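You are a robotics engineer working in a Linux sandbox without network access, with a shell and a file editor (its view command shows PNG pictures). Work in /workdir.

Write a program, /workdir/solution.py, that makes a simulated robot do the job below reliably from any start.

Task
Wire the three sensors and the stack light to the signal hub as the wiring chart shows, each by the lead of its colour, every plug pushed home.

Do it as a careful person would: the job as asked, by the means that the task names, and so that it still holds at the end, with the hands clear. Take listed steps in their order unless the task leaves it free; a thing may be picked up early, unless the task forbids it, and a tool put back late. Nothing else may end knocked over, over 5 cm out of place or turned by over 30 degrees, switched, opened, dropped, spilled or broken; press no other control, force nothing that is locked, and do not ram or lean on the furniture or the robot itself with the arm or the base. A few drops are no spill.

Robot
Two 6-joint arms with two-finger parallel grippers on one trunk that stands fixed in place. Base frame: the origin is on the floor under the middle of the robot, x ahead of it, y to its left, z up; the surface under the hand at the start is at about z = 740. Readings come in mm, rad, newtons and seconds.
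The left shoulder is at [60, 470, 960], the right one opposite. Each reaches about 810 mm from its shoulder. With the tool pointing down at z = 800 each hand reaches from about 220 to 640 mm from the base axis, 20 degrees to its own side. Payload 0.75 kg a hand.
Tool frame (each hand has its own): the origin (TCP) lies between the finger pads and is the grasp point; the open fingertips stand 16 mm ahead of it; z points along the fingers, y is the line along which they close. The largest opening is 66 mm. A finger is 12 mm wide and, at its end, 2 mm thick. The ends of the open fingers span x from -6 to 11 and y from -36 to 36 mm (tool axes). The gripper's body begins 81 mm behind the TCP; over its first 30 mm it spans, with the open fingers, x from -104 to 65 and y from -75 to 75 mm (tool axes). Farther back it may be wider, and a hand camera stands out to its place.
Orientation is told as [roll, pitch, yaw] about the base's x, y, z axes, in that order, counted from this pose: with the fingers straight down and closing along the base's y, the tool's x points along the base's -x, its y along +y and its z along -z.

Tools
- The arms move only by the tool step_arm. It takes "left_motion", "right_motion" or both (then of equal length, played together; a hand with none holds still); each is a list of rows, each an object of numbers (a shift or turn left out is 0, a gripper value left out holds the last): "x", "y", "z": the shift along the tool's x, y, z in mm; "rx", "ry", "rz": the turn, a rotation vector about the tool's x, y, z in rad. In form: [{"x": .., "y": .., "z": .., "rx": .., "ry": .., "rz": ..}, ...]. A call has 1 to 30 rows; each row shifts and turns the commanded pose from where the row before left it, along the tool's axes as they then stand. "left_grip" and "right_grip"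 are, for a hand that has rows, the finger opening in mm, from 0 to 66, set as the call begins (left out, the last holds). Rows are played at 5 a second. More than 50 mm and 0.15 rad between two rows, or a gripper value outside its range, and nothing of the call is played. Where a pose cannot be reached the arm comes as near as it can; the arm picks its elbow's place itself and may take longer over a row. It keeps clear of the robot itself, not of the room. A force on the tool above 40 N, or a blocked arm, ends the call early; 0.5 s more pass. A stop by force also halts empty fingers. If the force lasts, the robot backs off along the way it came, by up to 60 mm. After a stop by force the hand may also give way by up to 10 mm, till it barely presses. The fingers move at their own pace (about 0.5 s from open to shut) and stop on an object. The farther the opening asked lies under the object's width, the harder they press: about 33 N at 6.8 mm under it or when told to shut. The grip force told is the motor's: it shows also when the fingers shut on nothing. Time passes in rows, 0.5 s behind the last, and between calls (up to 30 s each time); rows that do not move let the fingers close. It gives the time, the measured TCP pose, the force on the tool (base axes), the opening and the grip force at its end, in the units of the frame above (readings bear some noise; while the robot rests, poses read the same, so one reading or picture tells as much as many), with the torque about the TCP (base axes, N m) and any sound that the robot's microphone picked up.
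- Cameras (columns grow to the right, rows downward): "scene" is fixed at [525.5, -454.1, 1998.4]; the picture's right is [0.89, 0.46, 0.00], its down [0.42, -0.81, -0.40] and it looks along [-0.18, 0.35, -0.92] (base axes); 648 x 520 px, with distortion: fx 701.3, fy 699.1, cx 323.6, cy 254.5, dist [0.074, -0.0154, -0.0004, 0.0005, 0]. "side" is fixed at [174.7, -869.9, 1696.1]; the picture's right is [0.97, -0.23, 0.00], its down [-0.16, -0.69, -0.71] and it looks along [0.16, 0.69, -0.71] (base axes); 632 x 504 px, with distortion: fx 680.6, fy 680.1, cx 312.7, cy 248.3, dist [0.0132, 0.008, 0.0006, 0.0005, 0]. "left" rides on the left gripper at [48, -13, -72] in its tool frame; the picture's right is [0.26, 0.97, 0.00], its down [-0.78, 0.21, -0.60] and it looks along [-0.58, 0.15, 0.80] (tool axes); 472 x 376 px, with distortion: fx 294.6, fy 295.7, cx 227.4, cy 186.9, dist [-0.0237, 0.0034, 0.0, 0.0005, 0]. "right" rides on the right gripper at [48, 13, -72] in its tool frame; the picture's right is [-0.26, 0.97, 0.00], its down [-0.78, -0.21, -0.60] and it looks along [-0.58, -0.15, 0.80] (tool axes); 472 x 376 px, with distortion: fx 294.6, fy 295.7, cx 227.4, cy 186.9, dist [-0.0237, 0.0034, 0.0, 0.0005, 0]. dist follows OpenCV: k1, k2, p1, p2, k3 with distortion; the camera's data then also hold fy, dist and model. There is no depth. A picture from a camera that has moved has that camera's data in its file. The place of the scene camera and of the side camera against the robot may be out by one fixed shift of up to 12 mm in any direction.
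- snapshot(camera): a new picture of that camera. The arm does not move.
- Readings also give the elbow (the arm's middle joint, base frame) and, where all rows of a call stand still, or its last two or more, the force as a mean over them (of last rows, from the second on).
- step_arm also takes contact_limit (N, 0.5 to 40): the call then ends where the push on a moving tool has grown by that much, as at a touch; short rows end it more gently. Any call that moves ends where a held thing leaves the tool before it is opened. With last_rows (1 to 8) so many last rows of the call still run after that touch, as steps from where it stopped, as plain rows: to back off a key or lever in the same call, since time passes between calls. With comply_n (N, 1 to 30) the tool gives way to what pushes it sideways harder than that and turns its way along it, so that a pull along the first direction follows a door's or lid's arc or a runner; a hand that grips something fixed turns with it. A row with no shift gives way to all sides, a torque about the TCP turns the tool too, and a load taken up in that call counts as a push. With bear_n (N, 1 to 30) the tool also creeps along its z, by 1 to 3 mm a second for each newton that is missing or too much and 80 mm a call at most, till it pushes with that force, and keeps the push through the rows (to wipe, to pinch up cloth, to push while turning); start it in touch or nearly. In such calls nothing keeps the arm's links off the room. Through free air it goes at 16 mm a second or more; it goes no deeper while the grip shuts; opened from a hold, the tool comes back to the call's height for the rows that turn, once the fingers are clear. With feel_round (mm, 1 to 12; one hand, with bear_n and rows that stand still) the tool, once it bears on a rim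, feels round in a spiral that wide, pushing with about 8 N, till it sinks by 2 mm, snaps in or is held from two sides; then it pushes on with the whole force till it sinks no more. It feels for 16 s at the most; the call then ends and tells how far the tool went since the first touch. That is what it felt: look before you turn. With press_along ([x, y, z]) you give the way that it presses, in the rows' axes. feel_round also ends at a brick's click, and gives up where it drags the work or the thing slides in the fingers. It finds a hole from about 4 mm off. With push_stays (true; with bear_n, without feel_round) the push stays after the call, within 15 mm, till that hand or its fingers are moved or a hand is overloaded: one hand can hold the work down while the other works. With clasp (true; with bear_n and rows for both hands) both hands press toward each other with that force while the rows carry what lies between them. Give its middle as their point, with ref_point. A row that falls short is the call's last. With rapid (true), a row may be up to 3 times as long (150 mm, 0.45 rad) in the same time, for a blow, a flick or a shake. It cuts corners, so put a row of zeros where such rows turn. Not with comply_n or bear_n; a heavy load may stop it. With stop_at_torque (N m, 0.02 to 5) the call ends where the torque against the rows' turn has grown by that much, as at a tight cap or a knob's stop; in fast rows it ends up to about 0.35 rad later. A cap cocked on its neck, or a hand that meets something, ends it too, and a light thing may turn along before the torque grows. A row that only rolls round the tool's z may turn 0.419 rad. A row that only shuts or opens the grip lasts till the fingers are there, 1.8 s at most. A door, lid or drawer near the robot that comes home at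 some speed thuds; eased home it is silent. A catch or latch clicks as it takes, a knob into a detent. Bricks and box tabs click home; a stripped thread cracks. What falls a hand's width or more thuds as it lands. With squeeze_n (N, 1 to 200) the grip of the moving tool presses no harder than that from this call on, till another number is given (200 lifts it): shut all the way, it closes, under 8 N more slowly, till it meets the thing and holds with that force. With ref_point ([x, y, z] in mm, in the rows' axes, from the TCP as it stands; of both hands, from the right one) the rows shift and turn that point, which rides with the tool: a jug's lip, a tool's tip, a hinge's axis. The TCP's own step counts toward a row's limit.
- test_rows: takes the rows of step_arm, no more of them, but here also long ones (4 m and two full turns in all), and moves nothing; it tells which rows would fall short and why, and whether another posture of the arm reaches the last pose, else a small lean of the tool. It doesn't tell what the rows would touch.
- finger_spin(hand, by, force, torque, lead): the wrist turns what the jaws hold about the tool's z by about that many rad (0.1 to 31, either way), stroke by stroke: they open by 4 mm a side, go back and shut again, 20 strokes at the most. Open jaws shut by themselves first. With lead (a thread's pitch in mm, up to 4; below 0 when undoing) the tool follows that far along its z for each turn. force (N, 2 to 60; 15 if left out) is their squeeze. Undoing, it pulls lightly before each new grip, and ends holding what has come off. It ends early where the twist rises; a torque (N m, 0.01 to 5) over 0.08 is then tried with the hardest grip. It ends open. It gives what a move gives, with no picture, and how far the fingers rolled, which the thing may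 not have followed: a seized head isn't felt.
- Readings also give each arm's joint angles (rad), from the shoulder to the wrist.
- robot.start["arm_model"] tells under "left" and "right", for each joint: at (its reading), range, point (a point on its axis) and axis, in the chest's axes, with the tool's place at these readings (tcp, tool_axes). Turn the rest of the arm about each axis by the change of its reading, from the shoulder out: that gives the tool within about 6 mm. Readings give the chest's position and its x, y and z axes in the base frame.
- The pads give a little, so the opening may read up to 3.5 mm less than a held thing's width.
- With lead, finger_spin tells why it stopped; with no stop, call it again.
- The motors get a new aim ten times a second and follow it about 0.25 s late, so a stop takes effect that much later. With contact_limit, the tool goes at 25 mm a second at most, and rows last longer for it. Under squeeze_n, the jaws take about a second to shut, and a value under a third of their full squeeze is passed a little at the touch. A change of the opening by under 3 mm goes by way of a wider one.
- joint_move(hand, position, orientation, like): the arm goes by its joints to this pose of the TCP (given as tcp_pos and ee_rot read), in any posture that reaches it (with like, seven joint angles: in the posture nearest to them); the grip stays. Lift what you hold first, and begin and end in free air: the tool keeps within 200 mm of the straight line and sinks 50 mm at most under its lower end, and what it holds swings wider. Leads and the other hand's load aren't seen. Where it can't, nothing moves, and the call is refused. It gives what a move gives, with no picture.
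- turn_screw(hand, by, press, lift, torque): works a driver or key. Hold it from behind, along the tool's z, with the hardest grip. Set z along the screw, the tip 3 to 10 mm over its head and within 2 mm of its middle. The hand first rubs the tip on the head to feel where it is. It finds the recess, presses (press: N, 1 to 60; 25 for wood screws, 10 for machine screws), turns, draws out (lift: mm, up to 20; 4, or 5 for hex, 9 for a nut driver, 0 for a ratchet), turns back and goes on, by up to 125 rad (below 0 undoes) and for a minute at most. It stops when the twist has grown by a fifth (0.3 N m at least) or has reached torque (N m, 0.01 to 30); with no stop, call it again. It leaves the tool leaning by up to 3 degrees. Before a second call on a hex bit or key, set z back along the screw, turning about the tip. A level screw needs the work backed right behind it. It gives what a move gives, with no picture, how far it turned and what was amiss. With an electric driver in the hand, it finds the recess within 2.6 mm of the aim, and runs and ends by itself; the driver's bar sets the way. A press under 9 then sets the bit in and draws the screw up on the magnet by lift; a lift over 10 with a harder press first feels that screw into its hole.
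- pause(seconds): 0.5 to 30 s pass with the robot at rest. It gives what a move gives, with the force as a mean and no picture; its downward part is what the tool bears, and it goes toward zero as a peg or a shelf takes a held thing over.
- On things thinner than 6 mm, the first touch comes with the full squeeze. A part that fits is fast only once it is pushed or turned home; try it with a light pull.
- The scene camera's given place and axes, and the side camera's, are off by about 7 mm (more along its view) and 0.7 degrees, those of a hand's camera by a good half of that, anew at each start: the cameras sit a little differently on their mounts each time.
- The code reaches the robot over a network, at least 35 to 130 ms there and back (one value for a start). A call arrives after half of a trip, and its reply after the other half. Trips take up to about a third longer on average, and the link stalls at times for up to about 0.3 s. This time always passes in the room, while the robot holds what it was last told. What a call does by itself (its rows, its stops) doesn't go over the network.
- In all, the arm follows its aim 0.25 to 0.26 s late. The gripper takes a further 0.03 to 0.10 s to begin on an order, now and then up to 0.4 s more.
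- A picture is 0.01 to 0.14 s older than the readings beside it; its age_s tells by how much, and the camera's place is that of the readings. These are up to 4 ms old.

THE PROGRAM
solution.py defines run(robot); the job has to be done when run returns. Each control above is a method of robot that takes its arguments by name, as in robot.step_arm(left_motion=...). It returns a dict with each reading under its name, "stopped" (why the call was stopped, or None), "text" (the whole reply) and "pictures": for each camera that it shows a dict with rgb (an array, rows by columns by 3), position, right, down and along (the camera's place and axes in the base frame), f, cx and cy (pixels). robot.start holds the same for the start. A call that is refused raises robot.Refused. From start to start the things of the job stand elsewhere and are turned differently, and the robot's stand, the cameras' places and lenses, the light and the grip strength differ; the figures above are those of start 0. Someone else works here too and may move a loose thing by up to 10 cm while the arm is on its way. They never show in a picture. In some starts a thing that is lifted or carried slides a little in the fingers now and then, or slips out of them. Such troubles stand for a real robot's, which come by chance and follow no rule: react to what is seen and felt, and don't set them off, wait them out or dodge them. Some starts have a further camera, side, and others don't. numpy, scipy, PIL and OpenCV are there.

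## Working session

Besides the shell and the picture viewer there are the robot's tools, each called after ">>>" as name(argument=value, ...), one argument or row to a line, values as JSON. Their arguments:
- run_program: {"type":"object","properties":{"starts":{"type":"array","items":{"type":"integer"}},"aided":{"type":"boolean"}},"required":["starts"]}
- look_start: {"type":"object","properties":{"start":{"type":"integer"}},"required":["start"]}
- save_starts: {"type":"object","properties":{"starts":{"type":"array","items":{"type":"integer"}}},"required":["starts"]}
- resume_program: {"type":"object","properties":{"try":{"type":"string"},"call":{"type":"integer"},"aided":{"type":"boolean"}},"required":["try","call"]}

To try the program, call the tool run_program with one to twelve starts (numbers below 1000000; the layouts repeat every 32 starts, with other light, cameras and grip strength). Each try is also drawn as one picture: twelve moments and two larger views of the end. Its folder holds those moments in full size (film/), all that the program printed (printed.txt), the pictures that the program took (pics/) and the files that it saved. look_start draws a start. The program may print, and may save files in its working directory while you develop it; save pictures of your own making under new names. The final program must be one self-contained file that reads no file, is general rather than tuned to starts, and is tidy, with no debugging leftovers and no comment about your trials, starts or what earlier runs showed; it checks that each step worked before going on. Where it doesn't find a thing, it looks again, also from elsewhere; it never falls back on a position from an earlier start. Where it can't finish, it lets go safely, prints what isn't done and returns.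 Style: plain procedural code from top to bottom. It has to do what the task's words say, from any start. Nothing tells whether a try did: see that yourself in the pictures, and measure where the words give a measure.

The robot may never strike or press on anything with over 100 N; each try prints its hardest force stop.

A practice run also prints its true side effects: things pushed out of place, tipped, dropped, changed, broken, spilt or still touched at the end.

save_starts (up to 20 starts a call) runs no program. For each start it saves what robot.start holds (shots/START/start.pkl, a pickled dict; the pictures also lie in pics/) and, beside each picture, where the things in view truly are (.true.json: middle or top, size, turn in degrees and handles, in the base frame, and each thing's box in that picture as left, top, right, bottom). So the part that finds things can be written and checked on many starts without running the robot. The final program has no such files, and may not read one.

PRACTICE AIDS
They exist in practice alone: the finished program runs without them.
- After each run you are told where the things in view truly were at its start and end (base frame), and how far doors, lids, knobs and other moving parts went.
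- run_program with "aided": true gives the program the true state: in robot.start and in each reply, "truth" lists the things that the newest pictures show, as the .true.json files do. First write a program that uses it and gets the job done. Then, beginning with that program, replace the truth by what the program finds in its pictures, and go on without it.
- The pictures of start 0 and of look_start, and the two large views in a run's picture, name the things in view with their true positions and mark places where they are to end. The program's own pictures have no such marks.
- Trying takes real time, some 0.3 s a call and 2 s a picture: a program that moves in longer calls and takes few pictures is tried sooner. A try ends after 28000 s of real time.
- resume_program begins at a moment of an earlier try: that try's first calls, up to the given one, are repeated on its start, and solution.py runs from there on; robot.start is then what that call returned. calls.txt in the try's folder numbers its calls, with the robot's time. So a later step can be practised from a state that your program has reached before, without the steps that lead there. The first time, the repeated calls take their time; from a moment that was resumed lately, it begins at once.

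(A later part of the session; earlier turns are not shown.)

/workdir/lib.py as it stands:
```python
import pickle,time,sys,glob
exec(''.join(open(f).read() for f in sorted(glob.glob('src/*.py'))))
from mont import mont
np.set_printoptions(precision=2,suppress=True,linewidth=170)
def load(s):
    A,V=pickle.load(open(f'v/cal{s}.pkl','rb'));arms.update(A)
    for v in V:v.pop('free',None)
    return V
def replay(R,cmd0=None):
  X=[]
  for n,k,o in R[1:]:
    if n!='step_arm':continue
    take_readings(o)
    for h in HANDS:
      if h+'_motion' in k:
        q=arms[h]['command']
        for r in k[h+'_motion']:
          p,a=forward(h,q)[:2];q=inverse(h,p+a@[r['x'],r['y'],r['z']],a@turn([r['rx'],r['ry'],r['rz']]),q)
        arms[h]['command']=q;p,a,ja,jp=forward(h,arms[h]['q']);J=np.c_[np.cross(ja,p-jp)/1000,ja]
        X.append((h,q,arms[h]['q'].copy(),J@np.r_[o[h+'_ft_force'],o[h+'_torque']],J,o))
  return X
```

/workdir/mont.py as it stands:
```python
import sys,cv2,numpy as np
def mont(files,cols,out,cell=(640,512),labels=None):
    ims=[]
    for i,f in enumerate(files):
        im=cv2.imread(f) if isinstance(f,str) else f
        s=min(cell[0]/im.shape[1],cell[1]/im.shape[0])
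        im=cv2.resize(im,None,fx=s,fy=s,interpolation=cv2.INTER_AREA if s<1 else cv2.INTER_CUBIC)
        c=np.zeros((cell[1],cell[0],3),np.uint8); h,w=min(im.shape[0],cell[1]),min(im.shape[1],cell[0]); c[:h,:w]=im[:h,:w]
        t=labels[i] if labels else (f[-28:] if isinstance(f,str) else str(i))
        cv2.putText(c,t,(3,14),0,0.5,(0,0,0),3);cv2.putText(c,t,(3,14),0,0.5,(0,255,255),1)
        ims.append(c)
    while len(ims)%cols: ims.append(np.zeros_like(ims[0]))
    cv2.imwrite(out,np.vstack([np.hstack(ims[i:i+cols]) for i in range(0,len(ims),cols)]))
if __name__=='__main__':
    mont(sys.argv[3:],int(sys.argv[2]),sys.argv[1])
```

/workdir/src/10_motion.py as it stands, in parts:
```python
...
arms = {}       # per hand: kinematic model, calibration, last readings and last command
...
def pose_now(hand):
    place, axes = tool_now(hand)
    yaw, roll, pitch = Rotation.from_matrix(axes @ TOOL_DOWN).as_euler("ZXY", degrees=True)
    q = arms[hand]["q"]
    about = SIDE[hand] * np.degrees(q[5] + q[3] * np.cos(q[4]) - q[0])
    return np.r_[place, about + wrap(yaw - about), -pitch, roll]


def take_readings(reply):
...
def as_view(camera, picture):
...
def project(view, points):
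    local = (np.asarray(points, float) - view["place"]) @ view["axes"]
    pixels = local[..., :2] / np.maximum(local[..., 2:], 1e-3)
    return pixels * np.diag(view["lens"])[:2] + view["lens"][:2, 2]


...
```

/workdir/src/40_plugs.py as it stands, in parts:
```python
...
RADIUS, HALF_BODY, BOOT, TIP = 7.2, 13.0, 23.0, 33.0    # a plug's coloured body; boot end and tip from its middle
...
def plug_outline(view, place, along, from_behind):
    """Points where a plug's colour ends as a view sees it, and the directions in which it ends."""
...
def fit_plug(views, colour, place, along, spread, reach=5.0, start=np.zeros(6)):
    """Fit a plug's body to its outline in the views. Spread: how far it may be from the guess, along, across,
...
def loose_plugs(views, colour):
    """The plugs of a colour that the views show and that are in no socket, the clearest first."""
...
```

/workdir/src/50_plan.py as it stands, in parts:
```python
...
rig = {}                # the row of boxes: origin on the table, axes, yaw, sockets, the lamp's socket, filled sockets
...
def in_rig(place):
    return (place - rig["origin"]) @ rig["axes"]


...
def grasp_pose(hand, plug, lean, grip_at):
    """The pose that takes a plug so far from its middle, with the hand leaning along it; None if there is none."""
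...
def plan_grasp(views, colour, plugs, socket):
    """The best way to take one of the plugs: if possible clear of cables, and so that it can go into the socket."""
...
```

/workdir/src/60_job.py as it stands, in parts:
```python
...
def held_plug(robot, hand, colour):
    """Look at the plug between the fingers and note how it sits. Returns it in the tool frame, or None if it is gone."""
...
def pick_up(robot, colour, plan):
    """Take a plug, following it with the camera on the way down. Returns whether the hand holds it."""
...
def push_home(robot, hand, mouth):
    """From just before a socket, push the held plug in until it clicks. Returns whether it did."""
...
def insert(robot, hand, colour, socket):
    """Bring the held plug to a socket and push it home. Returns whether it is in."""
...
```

>>> run_program(
  starts=[0,1,2,3,4,5],
  aided=true,
)

```text
start 0: the program ran to its end; ended at 709 s after 430 calls; force stops 0; side effects: none; picture: runs/014_start0/film.png
truly, at the start (base frame, mm): yellow lead middle [426.0, 60.0, 743.0]; yellow plug middle [357.0, 77.0, 747.0], turned 76.0 degrees; yellow plug middle [341.0, 15.0, 747.0], turned 76.0 degrees; green lead middle [412.0, 253.0, 743.0]; green plug middle [312.0, 295.0, 747.0], turned 101.0 degrees; green plug middle [324.0, 232.0, 747.0], turned 101.0 degrees; red lead middle [372.0, -246.0, 743.0]; red plug middle [258.0, -254.0, 747.0], turned 110.0 degrees; red plug middle [280.0, -314.0, 747.0], turned 110.0 degrees; blue lead middle [390.0, -77.0, 743.0]; blue plug middle [273.0, -65.0, 747.0], turned 116.0 degrees; blue plug middle [301.0, -123.0, 747.0], turned 116.0 degrees; wiring chart middle [677.0, 7.0, 873.0], turned -81.0 degrees
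truly, at the end (base frame, mm): yellow lead middle [367.0, 132.0, 782.0]; yellow plug middle [439.0, 25.0, 786.0], turned 90.0 degrees; yellow plug middle [439.0, 244.0, 786.0], turned -88.0 degrees; green lead middle [353.0, 157.0, 760.0]; green plug middle [439.0, 75.0, 785.0], turned -90.0 degrees; green plug middle [439.0, 165.0, 785.0], turned -90.0 degrees; red lead middle [370.0, -88.0, 777.0]; red plug middle [439.0, -165.0, 785.0], turned -90.0 degrees; red plug middle [439.0, -75.0, 786.0], turned -90.0 degrees; blue lead middle [341.0, -129.0, 772.0]; blue plug middle [438.0, -245.0, 786.0], turned -92.0 degrees; blue plug middle [439.0, -25.0, 786.0], turned -89.0 degrees; red wiping cloth middle [380.0, 648.0, 756.0], its own corners [[272.0, 686.0, 742.0], [272.0, 614.0, 741.0], [479.0, 564.0, 761.0], [378.0, 723.0, 748.0]], 35% lying open; knurled clamp ring middle [505.0, -540.0, 756.0], turned 90.0 degrees
real 653 s {1: 'green', 6: 'red', 7: 'blue', 0: 'yellow', 3: 'yellow', 4: 'blue', 5: 'red', 2: 'green'}

start 1: the program ran to its end; ended at 794 s after 473 calls; force stops 0; side effects: none; picture: runs/014_start1/film.png
truly, at the start (base frame, mm): yellow lead middle [448.0, -102.0, 744.0]; yellow plug middle [384.0, 6.0, 747.0], turned 59.0 degrees; yellow plug middle [352.0, -49.0, 747.0], turned 59.0 degrees; green lead middle [488.0, 152.0, 743.0]; green plug middle [420.0, 194.0, 747.0], turned 97.0 degrees; green plug middle [427.0, 131.0, 747.0], turned 97.0 degrees; red lead middle [409.0, -238.0, 743.0]; red plug middle [298.0, -264.0, 747.0], turned 119.0 degrees; red plug middle [329.0, -320.0, 747.0], turned 119.0 degrees; blue lead middle [411.0, -110.0, 743.0]; blue plug middle [296.0, -108.0, 747.0], turned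 105.0 degrees; blue plug middle [313.0, -170.0, 747.0], turned 105.0 degrees
truly, at the end (base frame, mm): yellow lead middle [299.0, -62.0, 732.0]; yellow plug middle [218.0, -71.0, 574.0], turned 169.0 degrees; yellow plug middle [489.0, -75.0, 785.0], turned -91.0 degrees; green lead middle [488.0, 152.0, 743.0]; green plug middle [420.0, 194.0, 747.0], turned 97.0 degrees; green plug middle [427.0, 131.0, 747.0], turned 97.0 degrees; red lead middle [393.0, -224.0, 768.0]; red plug middle [489.0, -175.0, 786.0], turned -89.0 degrees; red plug middle [489.0, -265.0, 785.0], turned -90.0 degrees; blue lead middle [390.0, -230.0, 759.0]; blue plug middle [489.0, -345.0, 785.0], turned -90.0 degrees; blue plug middle [489.0, -125.0, 785.0], turned -90.0 degrees; red wiping cloth middle [429.0, 548.0, 756.0], its own corners [[322.0, 586.0, 742.0], [321.0, 514.0, 741.0], [529.0, 464.0, 761.0], [428.0, 623.0, 748.0]], 35% lying open
not done: green 1
not done: yellow 0
not done: green 2
real 638 s {6: 'red', 7: 'blue', 3: 'yellow', 4: 'blue', 5: 'red'}

start 2: the program ran to its end; ended at 880 s after 549 calls; force stops 0; side effects: none; picture: runs/014_start2/film.png
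truly, at the start (base frame, mm): yellow lead middle [456.0, 25.0, 743.0]; yellow plug middle [362.0, 58.0, 747.0], turned 78.0 degrees; yellow plug middle [349.0, -5.0, 747.0], turned 78.0 degrees; green lead middle [485.0, 194.0, 743.0]; green plug middle [431.0, 244.0, 747.0], turned 64.0 degrees; green plug middle [404.0, 187.0, 747.0], turned 64.0 degrees; red lead middle [444.0, -258.0, 743.0]; red plug middle [331.0, -240.0, 747.0], turned 123.0 degrees; red plug middle [366.0, -293.0, 747.0], turned 123.0 degrees; blue lead middle [469.0, -129.0, 743.0]; blue plug middle [375.0, -113.0, 747.0], turned 102.0 degrees; blue plug middle [388.0, -176.0, 747.0], turned 102.0 degrees
truly, at the end (base frame, mm): yellow lead middle [440.0, 56.0, 766.0]; yellow plug middle [350.0, 82.0, 748.0], turned -81.0 degrees; yellow plug middle [489.0, -25.0, 784.0], turned -91.0 degrees; green lead middle [424.0, 81.0, 782.0]; green plug middle [489.0, 25.0, 786.0], turned 91.0 degrees; green plug middle [489.0, 115.0, 785.0], turned 90.0 degrees; red lead middle [419.0, -160.0, 780.0]; red plug middle [489.0, -215.0, 785.0], turned -90.0 degrees; red plug middle [489.0, -125.0, 785.0], turned 90.0 degrees; blue lead middle [404.0, -178.0, 756.0]; blue plug middle [489.0, -294.0, 784.0], turned -90.0 degrees; blue plug middle [489.0, -75.0, 785.0], turned -90.0 degrees; red wiping cloth middle [430.0, 598.0, 756.0], its own corners [[322.0, 636.0, 742.0], [322.0, 564.0, 741.0], [529.0, 514.0, 761.0], [428.0, 673.0, 748.0]], 35% lying open
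not done: yellow 0
real 745 s {1: 'green', 6: 'red', 7: 'blue', 3: 'yellow', 4: 'blue', 5: 'red', 2: 'green'}

start 3: the program ran to its end; ended at 676 s after 427 calls; force stops 0; side effects: none; picture: runs/014_start3/film.png
truly, at the start (base frame, mm): yellow lead middle [438.0, 44.0, 743.0]; yellow plug middle [324.0, 31.0, 747.0], turned 113.0 degrees; yellow plug middle [349.0, -28.0, 747.0], turned 113.0 degrees; green lead middle [451.0, 225.0, 743.0]; green plug middle [348.0, 280.0, 747.0], turned 91.0 degrees; green plug middle [349.0, 217.0, 747.0], turned 91.0 degrees; red lead middle [453.0, -279.0, 743.0]; red plug middle [371.0, -216.0, 747.0], turned 65.0 degrees; red plug middle [345.0, -274.0, 747.0], turned 65.0 degrees; blue lead middle [412.0, -96.0, 743.0]; blue plug middle [298.0, -95.0, 747.0], turned 106.0 degrees; blue plug middle [315.0, -157.0, 747.0], turned 106.0 degrees; wiring chart middle [729.0, 27.0, 873.0], turned -92.0 degrees
truly, at the end (base frame, mm): yellow lead middle [389.0, 86.0, 761.0]; yellow plug middle [489.0, -25.0, 785.0], turned -90.0 degrees; yellow plug middle [489.0, 195.0, 785.0], turned -90.0 degrees; green lead middle [397.0, 119.0, 752.0]; green plug middle [488.0, 135.0, 747.0], turned -48.0 degrees; green plug middle [489.0, 115.0, 785.0], turned -90.0 degrees; red lead middle [388.0, -177.0, 763.0]; red plug middle [488.0, -215.0, 786.0], turned -89.0 degrees; red plug middle [488.0, -125.0, 784.0], turned -90.0 degrees; blue lead middle [391.0, -183.0, 758.0]; blue plug middle [489.0, -295.0, 785.0], turned -90.0 degrees; blue plug middle [489.0, -75.0, 785.0], turned -90.0 degrees; red wiping cloth middle [430.0, 598.0, 756.0], its own corners [[322.0, 636.0, 742.0], [322.0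, 564.0, 741.0], [529.0, 514.0, 761.0], [428.0, 673.0, 748.0]], 35% lying open
not done: green 2
real 588 s {1: 'green', 6: 'red', 7: 'blue', 0: 'yellow', 3: 'yellow', 4: 'blue', 5: 'red'}

start 4: the program ran to its end; ended at 731 s after 459 calls; force stops 0; side effects: none; picture: runs/014_start4/film.png
truly, at the start (base frame, mm): yellow lead middle [420.0, 29.0, 744.0]; yellow plug middle [354.0, 123.0, 748.0], turned 52.0 degrees; yellow plug middle [315.0, 73.0, 747.0], turned 51.0 degrees; green lead middle [473.0, 247.0, 743.0]; green plug middle [402.0, 301.0, 747.0], turned 67.0 degrees; green plug middle [378.0, 242.0, 747.0], turned 67.0 degrees; red lead middle [513.0, -338.0, 743.0]; red plug middle [422.0, -269.0, 747.0], turned 69.0 degrees; red plug middle [399.0, -328.0, 747.0], turned 69.0 degrees; blue lead middle [438.0, 39.0, 744.0]; blue plug middle [332.0, -3.0, 748.0], turned 127.0 degrees; blue plug middle [367.0, -43.0, 747.0], turned 121.0 degrees
truly, at the end (base frame, mm): yellow lead middle [388.0, 129.0, 765.0]; yellow plug middle [488.0, 26.0, 785.0], turned -92.0 degrees; yellow plug middle [489.0, 245.0, 785.0], turned -89.0 degrees; green lead middle [403.0, 138.0, 762.0]; green plug middle [489.0, 75.0, 784.0], turned -90.0 degrees; green plug middle [489.0, 165.0, 784.0], turned -90.0 degrees; red lead middle [395.0, -139.0, 769.0]; red plug middle [489.0, -75.0, 786.0], turned -90.0 degrees; red plug middle [489.0, -165.0, 784.0], turned -90.0 degrees; blue lead middle [391.0, -133.0, 759.0]; blue plug middle [489.0, -245.0, 785.0], turned -90.0 degrees; blue plug middle [489.0, -25.0, 785.0], turned -90.0 degrees; red wiping cloth middle [430.0, 648.0, 756.0], its own corners [[322.0, 686.0, 742.0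], [322.0, 614.0, 741.0], [529.0, 564.0, 761.0], [428.0, 723.0, 748.0]], 35% lying open
real 687 s {1: 'green', 6: 'red', 7: 'blue', 0: 'yellow', 3: 'yellow', 4: 'blue', 5: 'red', 2: 'green'}

start 5: the program ran to its end; ended at 1040 s after 662 calls; force stops 0; side effects: red lead a on the floor; red lead b on the floor; picture: runs/014_start5/film.png
truly, at the start (base frame, mm): yellow lead middle [377.0, 27.0, 743.0]; yellow plug middle [292.0, 42.0, 747.0], turned 109.0 degrees; yellow plug middle [313.0, -19.0, 747.0], turned 109.0 degrees; green lead middle [356.0, 192.0, 743.0]; green plug middle [252.0, 202.0, 747.0], turned 102.0 degrees; green plug middle [265.0, 140.0, 747.0], turned 102.0 degrees; red lead middle [349.0, -270.0, 743.0]; red plug middle [239.0, -254.0, 747.0], turned 121.0 degrees; red plug middle [272.0, -309.0, 747.0], turned 121.0 degrees; blue lead middle [365.0, -126.0, 743.0]; blue plug middle [273.0, -120.0, 747.0], turned 124.0 degrees; blue plug middle [308.0, -173.0, 747.0], turned 124.0 degrees; wiring chart middle [625.0, 62.0, 873.0], turned -82.0 degrees
truly, at the end (base frame, mm): yellow lead middle [319.0, 116.0, 760.0]; yellow plug middle [389.0, -25.0, 786.0], turned 90.0 degrees; yellow plug middle [389.0, 195.0, 785.0], turned -90.0 degrees; green lead middle [312.0, 73.0, 770.0]; green plug middle [389.0, 25.0, 784.0], turned -91.0 degrees; green plug middle [389.0, 115.0, 784.0], turned -90.0 degrees; red lead middle [237.0, -745.0, 5.0]; red plug middle [243.0, -552.0, 8.0], turned 173.0 degrees; red plug middle [325.0, -895.0, 8.0], turned 3.0 degrees; blue lead middle [293.0, -188.0, 777.0]; blue plug middle [386.0, -295.0, 784.0], turned -88.0 degrees; blue plug middle [389.0, -75.0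, 785.0], turned -89.0 degrees; red wiping cloth middle [330.0, 598.0, 756.0], its own corners [[222.0, 636.0, 742.0], [222.0, 564.0, 741.0], [429.0, 514.0, 761.0], [328.0, 673.0, 748.0]], 35% lying open; knurled clamp ring middle [455.0, -590.0, 756.0], turned 90.0 degrees
not done: red 6
not done: red 5
real 881 s {1: 'green', 7: 'blue', 0: 'yellow', 3: 'yellow', 4: 'blue', 2: 'green'}
```

```bash
tail -24 /tmp/mon.txt
```

```text
22:01:45
Mem:            3984         965        2667          13         579        3019
USER       PID %CPU %MEM    VSZ   RSS TTY      STAT START   TIME COMMAND
22:02:45
Mem:            3984         801        2844          13         567        3183
USER       PID %CPU %MEM    VSZ   RSS TTY      STAT START   TIME COMMAND
22:03:45
Mem:            3984         681        2920          13         611        3303
USER       PID %CPU %MEM    VSZ   RSS TTY      STAT START   TIME COMMAND
root         1  0.2  0.3  68468 15624 ?        S<Ll 19:04   0:30 /process_api --firecracker-init --addr 0.0.0.0:2024 --max-ws-buffer-size 32768 --bloc
22:04:45
Mem:            3984         673        3085          13         454        3311
USER       PID %CPU %MEM    VSZ   RSS TTY      STAT START   TIME COMMAND
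```

```bash
cd /workdir && cat > lg.sh <<'E'
grep -v "tip \[\|held_plug.*<\|cpu [0-9]*$\|None snap\|push_home.*True\|insert.*True\|pick_up.*True" runs/$1/log.txt | sed 's/plan_grasp.*->/plan/; s/(the readings are from after the stop); the commanded pose is now the measured one//; s/  */ /g; s/\[ /[/g' | cut -c1-${2:-230}
E
sh lg.sh 014_start1; echo; sh lg.sh 014_start2
```

```text
[55] calibrate 26 views -> {'left': 793, 'right': 1673}
[55] find_row 26 views -> [[502. -102. 788.], 0.00, [0.88, 0.90, 0.72, 0.74, 0.73, 0.75, 0.90, 0.92]]
[72] travel left [417. -77. 848. 0. 20. 0.] -> False
[72] travel left [427. -77. 806. 0. 42. 0.] -> False
[85] calibrate 40 views -> {'left': 1172, 'right': 2661}
[97] search green 2 left -> [[<[-80.1 294.7 5.8] yaw -174 pitch -1 fit 0.96>, <[-72.4 231.1 5.9] yaw -173 pitch -1 fit 0.94>], 6 views]
[97] plan {left <[-80.1 294.7 5.8] yaw -174 pitch -1 fit 0.96> lean 15 at -3 cost 4.0}
[101] pick_up green {left <[-80.1 294.7 5.8] yaw -174 pitch -1 fit 0.96> lean 15 at -3 cost 4.0} -> False
[113] search green 2 left -> [[<[-80.1 294.6 6. ] yaw -174 pitch -1 fit 0.96>, <[-72.3 231.1 6.1] yaw -174 pitch -1 fit 0.93>], 6 views]
[113] plan {left <[-80.1 294.6 6. ] yaw -174 pitch -1 fit 0.96> lean 15 at -3 cost 4.0}
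[117] pick_up green {left <[-80.1 294.6 6. ] yaw -174 pitch -1 fit 0.96> lean 15 at -3 cost 4.0} -> False
[129] search green 2 left -> [[<[-80.4 294.4 6.4] yaw -173 pitch -1 fit 0.96>, <[-72.5 231. 6.2] yaw -174 pitch -1 fit 0.92>], 6 views]
[129] plan {left <[-80.4 294.4 6.4] yaw -173 pitch -1 fit 0.96> lean 15 at -3 cost 4.0}
[133] pick_up green {left <[-80.4 294.4 6.4] yaw -173 pitch -1 fit 0.96> lean 15 at -3 cost 4.0} -> False
[133] plug_in green 1 290 -> False
[146] search red 2 right -> [[<[-202.3 -161.8 6.4] yaw -152 pitch 3 fit 1.00>, <[-170.8 -217.4 6.2] yaw -152 pitch 2 fit 1.00>], 6 views]
[146] plan {right <[-202.3 -161.8 6.4] yaw -152 pitch 3 fit 1.00> lean 15 at -3 cost 0.0}
[155] travel right [301.9 -409.5 1123.7 195. 15. 0. ] -> False
[155] hang_over right [369.5 -391.4 743.7] 380 -> False
[160] put_down right -162.24 -> None
[172] search red 2 right -> [[<[-171.9 -112.7 7. ] yaw 12 pitch 2 fit 1.00>, <[-133.9 -159.7 8. ] yaw 15 pitch 2 fit 1.00>], 6 views]
[172] plan {right <[-171.9 -112.7 7. ] yaw 12 pitch 2 fit 1.00> lean 15 at -3 cost 0.0}
[198] plug_in red 6 -290 -> True
[210] search blue 2 right -> [[<[-203.6 -7.3 6.2] yaw -165 pitch 1 fit 0.98>, <[-186.8 -68.6 6.6] yaw -165 pitch 1 fit 0.98>], 6 views]
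[210] plan {right <[-203.6 -7.3 6.2] yaw -165 pitch 1 fit 0.98> lean 15 at -3 cost 0.0}
[238] plug_in blue 7 -110 -> True
[251] search yellow 2 left -> [[<[-139.8 67.2 5.9] yaw 144 pitch -1 fit 0.99>, <[-116.9 105.6 6.3] yaw 151 pitch -0 fit 0.98>], 6 views]
[251] plan {left <[-139.8 67.2 5.9] yaw 144 pitch -1 fit 0.99> lean 0 at -7 cost 5.8}
[256] pick_up yellow {left <[-139.8 67.2 5.9] yaw 144 pitch -1 fit 0.99> lean 0 at -7 cost 5.8} -> False
[269] search yellow 2 left -> [[<[-140. 67.2 6.3] yaw 144 pitch -0 fit 0.98>, <[-116.7 105.5 5.6] yaw 151 pitch -1 fit 0.97>], 6 views]
[269] plan {left <[-140. 67.2 6.3] yaw 144 pitch -0 fit 0.98> lean 0 at -7 cost 5.8}
[274] pick_up yellow {left <[-140. 67.2 6.3] yaw 144 pitch -0 fit 0.98> lean 0 at -7 cost 5.8} -> False
[287] search yellow 2 left -> [[<[-140.1 67.1 6.3] yaw 144 pitch -0 fit 1.00>, <[-117. 105.4 5.9] yaw 151 pitch -1 fit 0.98>], 6 views]
[287] plan {left <[-140.1 67.1 6.3] yaw 144 pitch -0 fit 1.00> lean 0 at -7 cost 5.8}
[292] pick_up yellow {left <[-140.1 67.1 6.3] yaw 144 pitch -0 fit 1.00> lean 0 at -7 cost 5.8} -> False
[292] plug_in yellow 0 110 -> False
[305] search yellow 2 left -> [[<[-139.8 67.1 5.8] yaw 144 pitch -1 fit 0.99>, <[-116.7 105.5 5.5] yaw 151 pitch -1 fit 0.97>], 6 views]
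[305] plan {left <[-116.7 105.5 5.5] yaw 151 pitch -1 fit 0.97> lean 8 at -3 cost 5.8}
[308] pick_up yellow {left <[-116.7 105.5 5.5] yaw 151 pitch -1 fit 0.97> lean 8 at -3 cost 5.8} -> False
[321] search yellow 2 left -> [[<[-140.1 67.4 6.9] yaw 144 pitch -0 fit 0.98>, <[-117.4 105.7 7.4] yaw 151 pitch 0 fit 0.97>], 6 views]
[321] plan {right <[-140.1 67.4 6.9] yaw 144 pitch -0 fit 0.98> lean 15 at -3 cost 6.0}
[350] plug_in yellow 3 0 -> True
[362] search blue 1 right -> [[<[-98.5 -117.8 10.4] yaw 28 pitch -7 fit 1.00>], 6 views]
[362] plan {right <[-98.5 -117.8 10.4] yaw 28 pitch -7 fit 1.00> lean 15 at -3 cost 0.0}
[386] plug_in blue 4 0 -> True
[398] search red 1 right -> [[<[-173.1 -358.6 6.7] yaw -81 pitch -1 fit 1.00>], 6 views]
[398] plan {right <[-173.1 -358.6 6.7] yaw -81 pitch -1 fit 1.00> lean 15 at -3 cost 0.0}
[425] plug_in red 5 0 -> True
[438] search green 2 left -> [[<[-79.9 294.6 5.8] yaw -174 pitch -1 fit 0.96>, <[-72.1 231.1 5.8] yaw -174 pitch -1 fit 0.94>], 6 views]
[438] plan {left <[-79.9 294.6 5.8] yaw -174 pitch -1 fit 0.96> lean 15 at -3 cost 4.0}
[440] pick_up green {left <[-79.9 294.6 5.8] yaw -174 pitch -1 fit 0.96> lean 15 at -3 cost 4.0} -> False
[452] search green 2 left -> [[<[-80.1 294.6 6.1] yaw -174 pitch -1 fit 0.96>, <[-72.2 231.2 5.8] yaw -174 pitch -1 fit 0.94>], 6 views]
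[452] plan {left <[-80.1 294.6 6.1] yaw -174 pitch -1 fit 0.96> lean 15 at -3 cost 4.0}
[456] pick_up green {left <[-80.1 294.6 6.1] yaw -174 pitch -1 fit 0.96> lean 15 at -3 cost 4.0} -> False
[468] search green 2 left -> [[<[-80.2 294.5 6.1] yaw -174 pitch -1 fit 0.95>, <[-72.3 231. 6.1] yaw -174 pitch -1 fit 0.94>], 6 views]
[468] plan {left <[-80.2 294.5 6.1] yaw -174 pitch -1 fit 0.95> lean 15 at -3 cost 4.0}
[472] pick_up green {left <[-80.2 294.5 6.1] yaw -174 pitch -1 fit 0.95> lean 15 at -3 cost 4.0} -> False
[472] plug_in green 2 0 -> False
[473] rss 374 cpu 75.145316169

[55] calibrate 26 views -> {'left': 1158, 'right': 1547}
[55] find_row 26 views -> [[502. -50. 786.], -0.50, [0.88, 0.90, 0.72, 0.73, 0.74, 0.75, 0.91, 0.89]]
[89] calibrate 42 views -> {'left': 1759, 'right': 2146}
[101] search green 2 left -> [[<[-68.8 292.4 6.2] yaw 154 pitch -0 fit 0.98>, <[-96.4 234.6 6.2] yaw 154 pitch -1 fit 0.96>], 6 views]
[101] plan {left <[-96.4 234.6 6.2] yaw 154 pitch -1 fit 0.96> lean 8 at -3 cost 1.8}
[124] push_home left [468.5 114.3 797. -0.4 6.9 0. ] -> False
[126] insert left green 1 -> False
[129] put_down left 167.64 -> None
[141] search green 2 left -> [[<[-192.8 359.8 5.5] yaw 86 pitch -1 fit 1.00>, <[-131.4 164.7 6.5] yaw -14 pitch 1 fit 1.00>], 6 views]
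[141] plan {left <[-131.4 164.7 6.5] yaw -14 pitch 1 fit 1.00> lean 15 at -3 cost 0.0}
[167] plug_in green 1 290 -> True
[180] search red 2 right -> [[<[-169.3 -187.1 6.6] yaw -147 pitch 0 fit 1.00>, <[-134.4 -240.4 7. ] yaw -147 pitch 1 fit 1.00>], 6 views]
[180] plan {right <[-169.3 -187.1 6.6] yaw -147 pitch 0 fit 1.00> lean 15 at -3 cost 0.0}
[190] travel right [309.3 -377.9 1121.8 212.9 15. 0. ] -> False
[190] hang_over right [368.1 -339.8 741.8] 380 -> False
[195] put_down right -189.16 -> None
[207] search red 2 right -> [[<[-134. -187.6 8.5] yaw 19 pitch -2 fit 1.00>, <[-190.1 -225.3 6.6] yaw -17 pitch 1 fit 0.91>], 6 views]
[207] plan {right <[-134. -187.6 8.5] yaw 19 pitch -2 fit 1.00> lean 15 at -3 cost 0.0}
[234] plug_in red 6 -290 -> True
[246] search blue 2 right -> [[<[-125.2 -62.4 7.3] yaw -168 pitch 1 fit 0.98>, <[-111.7 -124.8 7.7] yaw -168 pitch 0 fit 0.86>], 6 views]
[246] plan {right <[-125.2 -62.4 7.3] yaw -168 pitch 1 fit 0.98> lean 15 at -3 cost 0.0}
[269] push_home right [463.4 -301.3 797.1 -0.4 13.2 30. ] -> False
[285] plug_in blue 7 -110 -> True
[298] search yellow 2 left -> [[<[-150.1 43.8 6.3] yaw 168 pitch 0 fit 0.97>, <[-137.5 106.4 6.3] yaw 168 pitch 0 fit 0.95>], 6 views]
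[298] plan {left <[-150.1 43.8 6.3] yaw 168 pitch 0 fit 0.97> lean 15 at -3 cost 0.0}
[301] pick_up yellow {left <[-150.1 43.8 6.3] yaw 168 pitch 0 fit 0.97> lean 15 at -3 cost 0.0} -> False
[314] search yellow 2 left -> [[<[-150. 43.7 6.2] yaw 168 pitch 0 fit 0.99>, <[-137.5 106.4 6.4] yaw 168 pitch 0 fit 0.95>], 6 views]
[314] plan {left <[-150. 43.7 6.2] yaw 168 pitch 0 fit 0.99> lean 15 at -3 cost 0.0}
[319] pick_up yellow {left <[-150. 43.7 6.2] yaw 168 pitch 0 fit 0.99> lean 15 at -3 cost 0.0} -> False
[332] search yellow 2 left -> [[<[-150.2 43.8 6.8] yaw 168 pitch 0 fit 0.97>, <[-137.6 106.4 6.9] yaw 168 pitch 0 fit 0.95>], 6 views]
[332] plan {left <[-150.2 43.8 6.8] yaw 168 pitch 0 fit 0.97> lean 15 at -3 cost 0.0}
[337] pick_up yellow {left <[-150.2 43.8 6.8] yaw 168 pitch 0 fit 0.97> lean 15 at -3 cost 0.0} -> False
[337] plug_in yellow 0 110 -> False
[350] search yellow 2 left -> [[<[-150. 43.8 6.1] yaw 168 pitch 0 fit 0.99>, <[-137.4 106.4 6.5] yaw 168 pitch -0 fit 0.95>], 6 views]
[350] plan {left <[-150. 43.8 6.1] yaw 168 pitch 0 fit 0.99> lean 15 at -3 cost 0.0}
[353] pick_up yellow {left <[-150. 43.8 6.1] yaw 168 pitch 0 fit 0.99> lean 15 at -3 cost 0.0} -> False
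[366] search yellow 2 left -> [[<[-150.1 43.8 5.9] yaw 168 pitch 0 fit 0.99>, <[-137.5 106.6 6.3] yaw 168 pitch -0 fit 0.95>], 6 views]
[366] plan {left <[-150.1 43.8 5.9] yaw 168 pitch 0 fit 0.99> lean 15 at -3 cost 0.0}
[371] pick_up yellow {left <[-150.1 43.8 5.9] yaw 168 pitch 0 fit 0.99> lean 15 at -3 cost 0.0} -> False
[384] search yellow 2 left -> [[<[-150.1 43.8 5.9] yaw 168 pitch 0 fit 0.97>, <[-137.5 106.5 6.6] yaw 168 pitch 0 fit 0.95>], 6 views]
[384] plan {left <[-150.1 43.8 5.9] yaw 168 pitch 0 fit 0.97> lean 8 at -3 cost 1.8}
[413] plug_in yellow 3 0 -> True
[426] search blue 1 right -> [[<[-103.3 -161.3 20.2] yaw 35 pitch -31 fit 0.98>], 6 views]
[426] plan {right <[-103.3 -161.3 20.2] yaw 35 pitch -31 fit 0.98> lean 15 at 3 cost 17.0}
[435] insert right blue 4 -> False
[438] put_down right -154.83 -> None
[450] search blue 1 right -> [[<[-127.7 -151. 15. ] yaw 42 pitch -21 fit 1.00>], 6 views]
[450] plan {right <[-127.7 -151. 15. ] yaw 42 pitch -21 fit 1.00> lean 15 at -3 cost 0.0}
[474] plug_in blue 4 0 -> True
[486] search red 1 right -> [[<[-112.5 -179.9 7.1] yaw -103 pitch -0 fit 0.95>], 6 views]
[486] plan {right <[-112.5 -179.9 7.1] yaw -103 pitch -0 fit 0.95> lean 15 at -3 cost 6.0}
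[512] plug_in red 5 0 -> True
[525] search green 1 left -> [[<[-103.8 279.4 6.4] yaw 64 pitch -1 fit 1.00>], 6 views]
[525] plan {left <[-103.8 279.4 6.4] yaw 64 pitch -1 fit 1.00> lean 15 at -3 cost 0.0}
[548] plug_in green 2 0 -> True
[549] rss 374 cpu 77.192617083
```

```bash
cd /workdir && sh lg.sh 014_start3 | tail -22; echo; sh lg.sh 014_start5 | head -50
```

```text
[217] push_home right [466.9 -300. 798.5 -0.2 12.9 30. ] -> False
[234] plug_in blue 7 -110 -> True
[247] search yellow 2 left -> [[<[-151.1 23.8 6.5] yaw -158 pitch 3 fit 1.00>, <[-175.8 82.9 5.9] yaw -157 pitch 2 fit 1.00>], 6 views]
[247] plan {left <[-151.1 23.8 6.5] yaw -158 pitch 3 fit 1.00> lean 15 at -3 cost 0.7}
[276] plug_in yellow 0 110 -> True
[288] search yellow 1 left -> [[<[-134.9 17. 6.1] yaw -68 pitch -0 fit 1.00>], 6 views]
[288] plan {left <[-134.9 17. 6.1] yaw -68 pitch -0 fit 1.00> lean 15 at -3 cost 0.0}
[313] plug_in yellow 3 0 -> True
[326] search blue 1 right -> [[<[-144.2 -145.8 7.3] yaw 45 pitch 1 fit 1.00>], 6 views]
[326] plan {right <[-144.2 -145.8 7.3] yaw 45 pitch 1 fit 1.00> lean 15 at -3 cost 0.0}
[351] plug_in blue 4 0 -> True
[363] search red 1 right -> [[<[-116. -187.9 6. ] yaw -99 pitch -5 fit 0.88>], 6 views]
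[363] plan {right <[-116. -187.9 6. ] yaw -99 pitch -5 fit 0.88> lean 15 at -3 cost 0.0}
[389] plug_in red 5 0 -> True
[402] search green 1 left -> [[<[-20.1 181.7 6.7] yaw 42 pitch -1 fit 0.94>], 6 views]
[402] plan None
[414] search green 1 left -> [[<[-20.3 181.8 7.1] yaw 42 pitch -0 fit 0.94>], 6 views]
[414] plan None
[426] search green 1 left -> [[<[-20.5 181.7 7.5] yaw 41 pitch -1 fit 0.94>], 6 views]
[426] plan None
[426] plug_in green 2 0 -> False
[427] rss 374 cpu 60.771983382

[55] calibrate 26 views -> {'left': 2107, 'right': 1305}
[55] find_row 26 views -> [[416. -50. 785.], -0.50, [0.86, 0.88, 0.69, 0.69, 0.71, 0.70, 0.89, 0.90]]
[89] calibrate 42 views -> {'left': 2819, 'right': 1679}
[101] search green 2 left -> [[<[-147.9 253. 7.9] yaw -168 pitch 0 fit 0.97>, <[-134.8 190.6 7.9] yaw -169 pitch 1 fit 0.96>], 6 views]
[101] plan {left <[-134.8 190.6 7.9] yaw -169 pitch 1 fit 0.96> lean 15 at -3 cost 0.0}
[129] plug_in green 1 290 -> True
[142] search red 2 right -> [[<[-161.3 -201.6 9.5] yaw -150 pitch 3 fit 1.00>, <[-128.8 -256.6 8.8] yaw -150 pitch 2 fit 0.99>], 6 views]
[142] plan {right <[-161.3 -201.6 9.5] yaw -150 pitch 3 fit 1.00> lean 15 at -3 cost 0.0}
[152] travel right [224.7 -376.3 1119.1 210.6 15. 0. ] -> False
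[152] hang_over right [285. -340.7 739.1] 380 -> False
[157] put_down right -201.76 -> None
[194] search red 2 right -> [[<[-146. -201.9 9.5] yaw 27 pitch 0 fit 1.00>, <[-171.7 593.8 17.9] yaw 129 pitch -3 fit 0.64>], 18 views]
[194] plan {right <[-146. -201.9 9.5] yaw 27 pitch 0 fit 1.00> lean 8 at -3 cost 1.8}
[217] push_home right [381.7 -216.6 794.6 -0.1 8.2 0. ] -> False
[228] push_home right [382. -216.5 794.6 -0.1 6.9 0. ] -> False
[230] insert right red 6 -> False
[233] put_down right -165.39 -> None
[282] search red 2 right -> [[<[-34.5 -226.8 9.3] yaw -8 pitch -1 fit 0.87>], 24 views]
[282] plan None
[282] plug_in red 6 -290 -> False
[295] search blue 2 right -> [[<[-92.7 -119.8 9. ] yaw -146 pitch 1 fit 0.99>, <[-128.4 -67.2 9. ] yaw -146 pitch 1 fit 0.98>], 6 views]
[295] plan {right <[-128.4 -67.2 9. ] yaw -146 pitch 1 fit 0.98> lean 15 at -3 cost 0.0}
[319] push_home right [377.1 -302.2 793.8 -0.1 14.4 30. ] -> False
[330] push_home right [377.5 -302.3 793.9 -0.1 11.9 30. ] -> False
[346] plug_in blue 7 -110 -> True
[359] search yellow 2 left -> [[<[-107.9 93. 8.1] yaw -161 pitch 1 fit 0.98>, <[-86.9 38.8 7.7] yaw -165 pitch 1 fit 0.96>], 6 views]
[359] plan {left <[-86.9 38.8 7.7] yaw -165 pitch 1 fit 0.96> lean 8 at -3 cost 1.8}
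[387] plug_in yellow 0 110 -> True
[399] search yellow 1 left -> [[<[-148.8 153.4 8.2] yaw -89 pitch -1 fit 1.00>], 6 views]
[399] plan {left <[-148.8 153.4 8.2] yaw -89 pitch -1 fit 1.00> lean 15 at 3 cost 4.3}
[424] plug_in yellow 3 0 -> True
[437] search blue 1 right -> [[<[-100.9 -128.1 9.1] yaw 45 pitch -0 fit 1.00>], 6 views]
[437] plan {right <[-100.9 -128.1 9.1] yaw 45 pitch -0 fit 1.00> lean 15 at -3 cost 0.0}
[461] plug_in blue 4 0 -> True
[510] search red 2 right -> [[<[-62.7 -263. 8.9] yaw -37 pitch -2 fit 0.98>], 24 views]
[510] plan {right <[-62.7 -263. 8.9] yaw -37 pitch -2 fit 0.98> lean 30 at -3 cost 13.8}
[520] !! stopped in row 15 (right hand): the held thing left the tool; the commanded pose is now the measured one thud, thud
[520] travel right [338.7 -96.2 1094.1 -40.5 15. 0. ] -> False
[520] hang_over right [285.5 -50.7 739.1] 380 -> False
[522] put_down right -139.73 -> None
[571] search red 2 right -> [[], 24 views]
[571] plan None
[621] search red 2 right -> [[], 24 views]
[621] plan None
[621] plug_in red 5 0 -> False
[633] search green 1 left -> [[<[-130.9 104.5 8. ] yaw 158 pitch 0 fit 0.90>], 6 views]
[633] plan {left <[-130.9 104.5 8. ] yaw 158 pitch 0 fit 0.90> lean 15 at -3 cost 5.3}
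[661] plug_in green 2 0 -> True
[662] rss 511 cpu 80.880318251
```

```bash
cd /workdir && cat > t_lib.py <<'E'
from lib import *
R=None
def use(run):
    global R
    A,G=pickle.load(open(f'runs/{run}/state.pkl','rb'));arms.update(A);rig.update(G)
    R=pickle.load(open(f'runs/{run}/rec.pkl','rb'));return R
def view_at(i):
    o=R[i][2];c=R[i][1]['camera']
    j=i
    while R[j][0]!='step_arm':j-=1
    take_readings(R[j][2])
    p=dict(o['pictures'][c]);p['rgb']=cv2.imdecode(p['rgb'],1)
    return as_view(c,p)
def snaps(a,b): return [i for i in range(a,b+1) if R[i][0]=='snapshot']
def draw(v,pl,k=5,half=70,c0=None):
    c=project(v,pl['place']).astype(int) if c0 is None else c0
    im=cv2.resize(cv2.getRectSubPix(v['rgb'],(2*half,2*half),(float(c[0])-.5,float(c[1])-.5)),None,fx=k,fy=k,interpolation=cv2.INTER_CUBIC)[...,::-1].copy()
    behind=(v["place"]-pl['place'])@pl['along']<-22
    px,n=plug_outline(v,pl['place'],pl['along'],behind)
    for p in list(px)+[project(v,pl['place']+TIP*pl['along'])]:
        cv2.circle(im,tuple(((p-c+half+.5)*k).astype(int)),2,(255,0,255),-1)
    return im
def show(idx,cols=4,out='v/a.png'):
    mont([view_at(i)['rgb'][...,::-1] for i in idx],cols,out,cell=(472,376),labels=[str(i) for i in idx])
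E
cat > t_pu.py <<'E'
from t_lib import *
ims=[]
for run,a,b,c,col,sock in (('014_start1',86,97,101,'green',1),('014_start1',239,251,256,'yellow',0),('014_start2',286,298,301,'yellow',0),('014_start2',302,314,319,'yellow',0)):
    R=use(run);rig['filled']={}
    V=[view_at(i) for i in snaps(a,b)];P=loose_plugs(V,col);p=plan_grasp(V,col,P,sock);plug=p['plug']
    print(run,[R[i][0] for i in range(b+1,c+1)],in_rig(plug['place']),grasp_pose(p['hand'],plug,p['lean'],p['grip_at']))
    for i in snaps(b+1,c):
        v=view_at(i);plug=fit_plug([v], col, plug["place"], plug["along"], np.array([3, 3, 1.5, 0.2, 0.07, 1]))
        g=grasp_pose(p['hand'],plug,p['lean'],p['grip_at'])
        print('  ',i,in_rig(plug['place']),plug['along'],plug['fit'],g,'now',pose_now(p['hand']),arms[p['hand']]['q']);ims.append(draw(v,plug,3,70))
mont(ims,4,'v/a.png',cell=(420,420))
E
python t_pu.py
```

```text
014_start1 ['step_arm', 'snapshot', 'step_arm', 'snapshot'] [-80.14 294.67   5.76] [ 424.82  193.03  761.2  -159.77   13.81    0.  ]
   99 [-78.62 293.85   7.38] [-0.99 -0.11  0.  ] 1.0 [ 426.59  192.31  762.16 -159.54   15.15    0.  ] now [ 442.47  194.97  838.48 -159.82   14.31    0.26] [ 0.55  0.66  1.36  0.17  1.27 -2.27]
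   101 [-78.59 293.81   6.88] [-0.99 -0.11  0.03] 1.0 None now [ 433.79  191.65  788.65 -159.25   15.3     0.45] [ 0.56  0.73  1.42  0.2   1.15 -2.28]
014_start1 ['step_arm', 'step_arm', 'snapshot', 'step_arm', 'snapshot'] [-139.82   67.17    5.87] [ 364.45  -36.12  759.69 -215.89   -0.69    0.  ]
   254 [-139.32   65.48    7.3 ] [-0.81  0.59 -0.01] 1.0 [ 364.94  -37.82  760.57 -215.94   -0.66    0.  ] now [ 364.55  -34.43  840.47 -215.82   -0.58   -0.13] [ 1.04  1.04  0.61 -0.04  1.48 -2.68]
   256 [-139.18   65.08    7.44] [-0.81  0.59  0.01] 1.0 None now [ 364.36  -35.88  783.1  -215.87   -0.18   -0.48] [ 1.04  1.12  0.64 -0.05  1.37 -2.68]
014_start2 ['step_arm', 'step_arm', 'snapshot'] [-150.06   43.75    6.27] [ 352.47   -6.58  759.4  -177.9    15.49    0.  ]
   301 [-149.54   42.79    7.13] [-0.98  0.21  0.  ] 1.0 None now [ 374.67   -5.53  835.66 -177.74   15.29   -0.32] [ 0.9   1.19  0.35  0.24  1.76 -2.17]
014_start2 ['step_arm', 'step_arm', 'snapshot', 'step_arm', 'snapshot'] [-150.01   43.71    6.18] [ 352.51   -6.63  759.4  -178.08   15.47    0.  ]
   317 [-149.42   43.11    6.94] [-0.98  0.21 -0.  ] 1.0 [ 352.99   -7.23  759.81 -177.9    14.95    0.  ] now [ 374.75   -5.89  839.34 -177.66   15.06    0.01] [ 0.9   1.17  0.37  0.24  1.75 -2.17]
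   319 [-150.34   43.31    6.46] [-0.98  0.22  0.03] 1.0 None now [ 358.73   -3.4   773.01 -177.48   15.18   -1.04] [ 0.92  1.15  0.64  0.23  1.51 -2.19]
```

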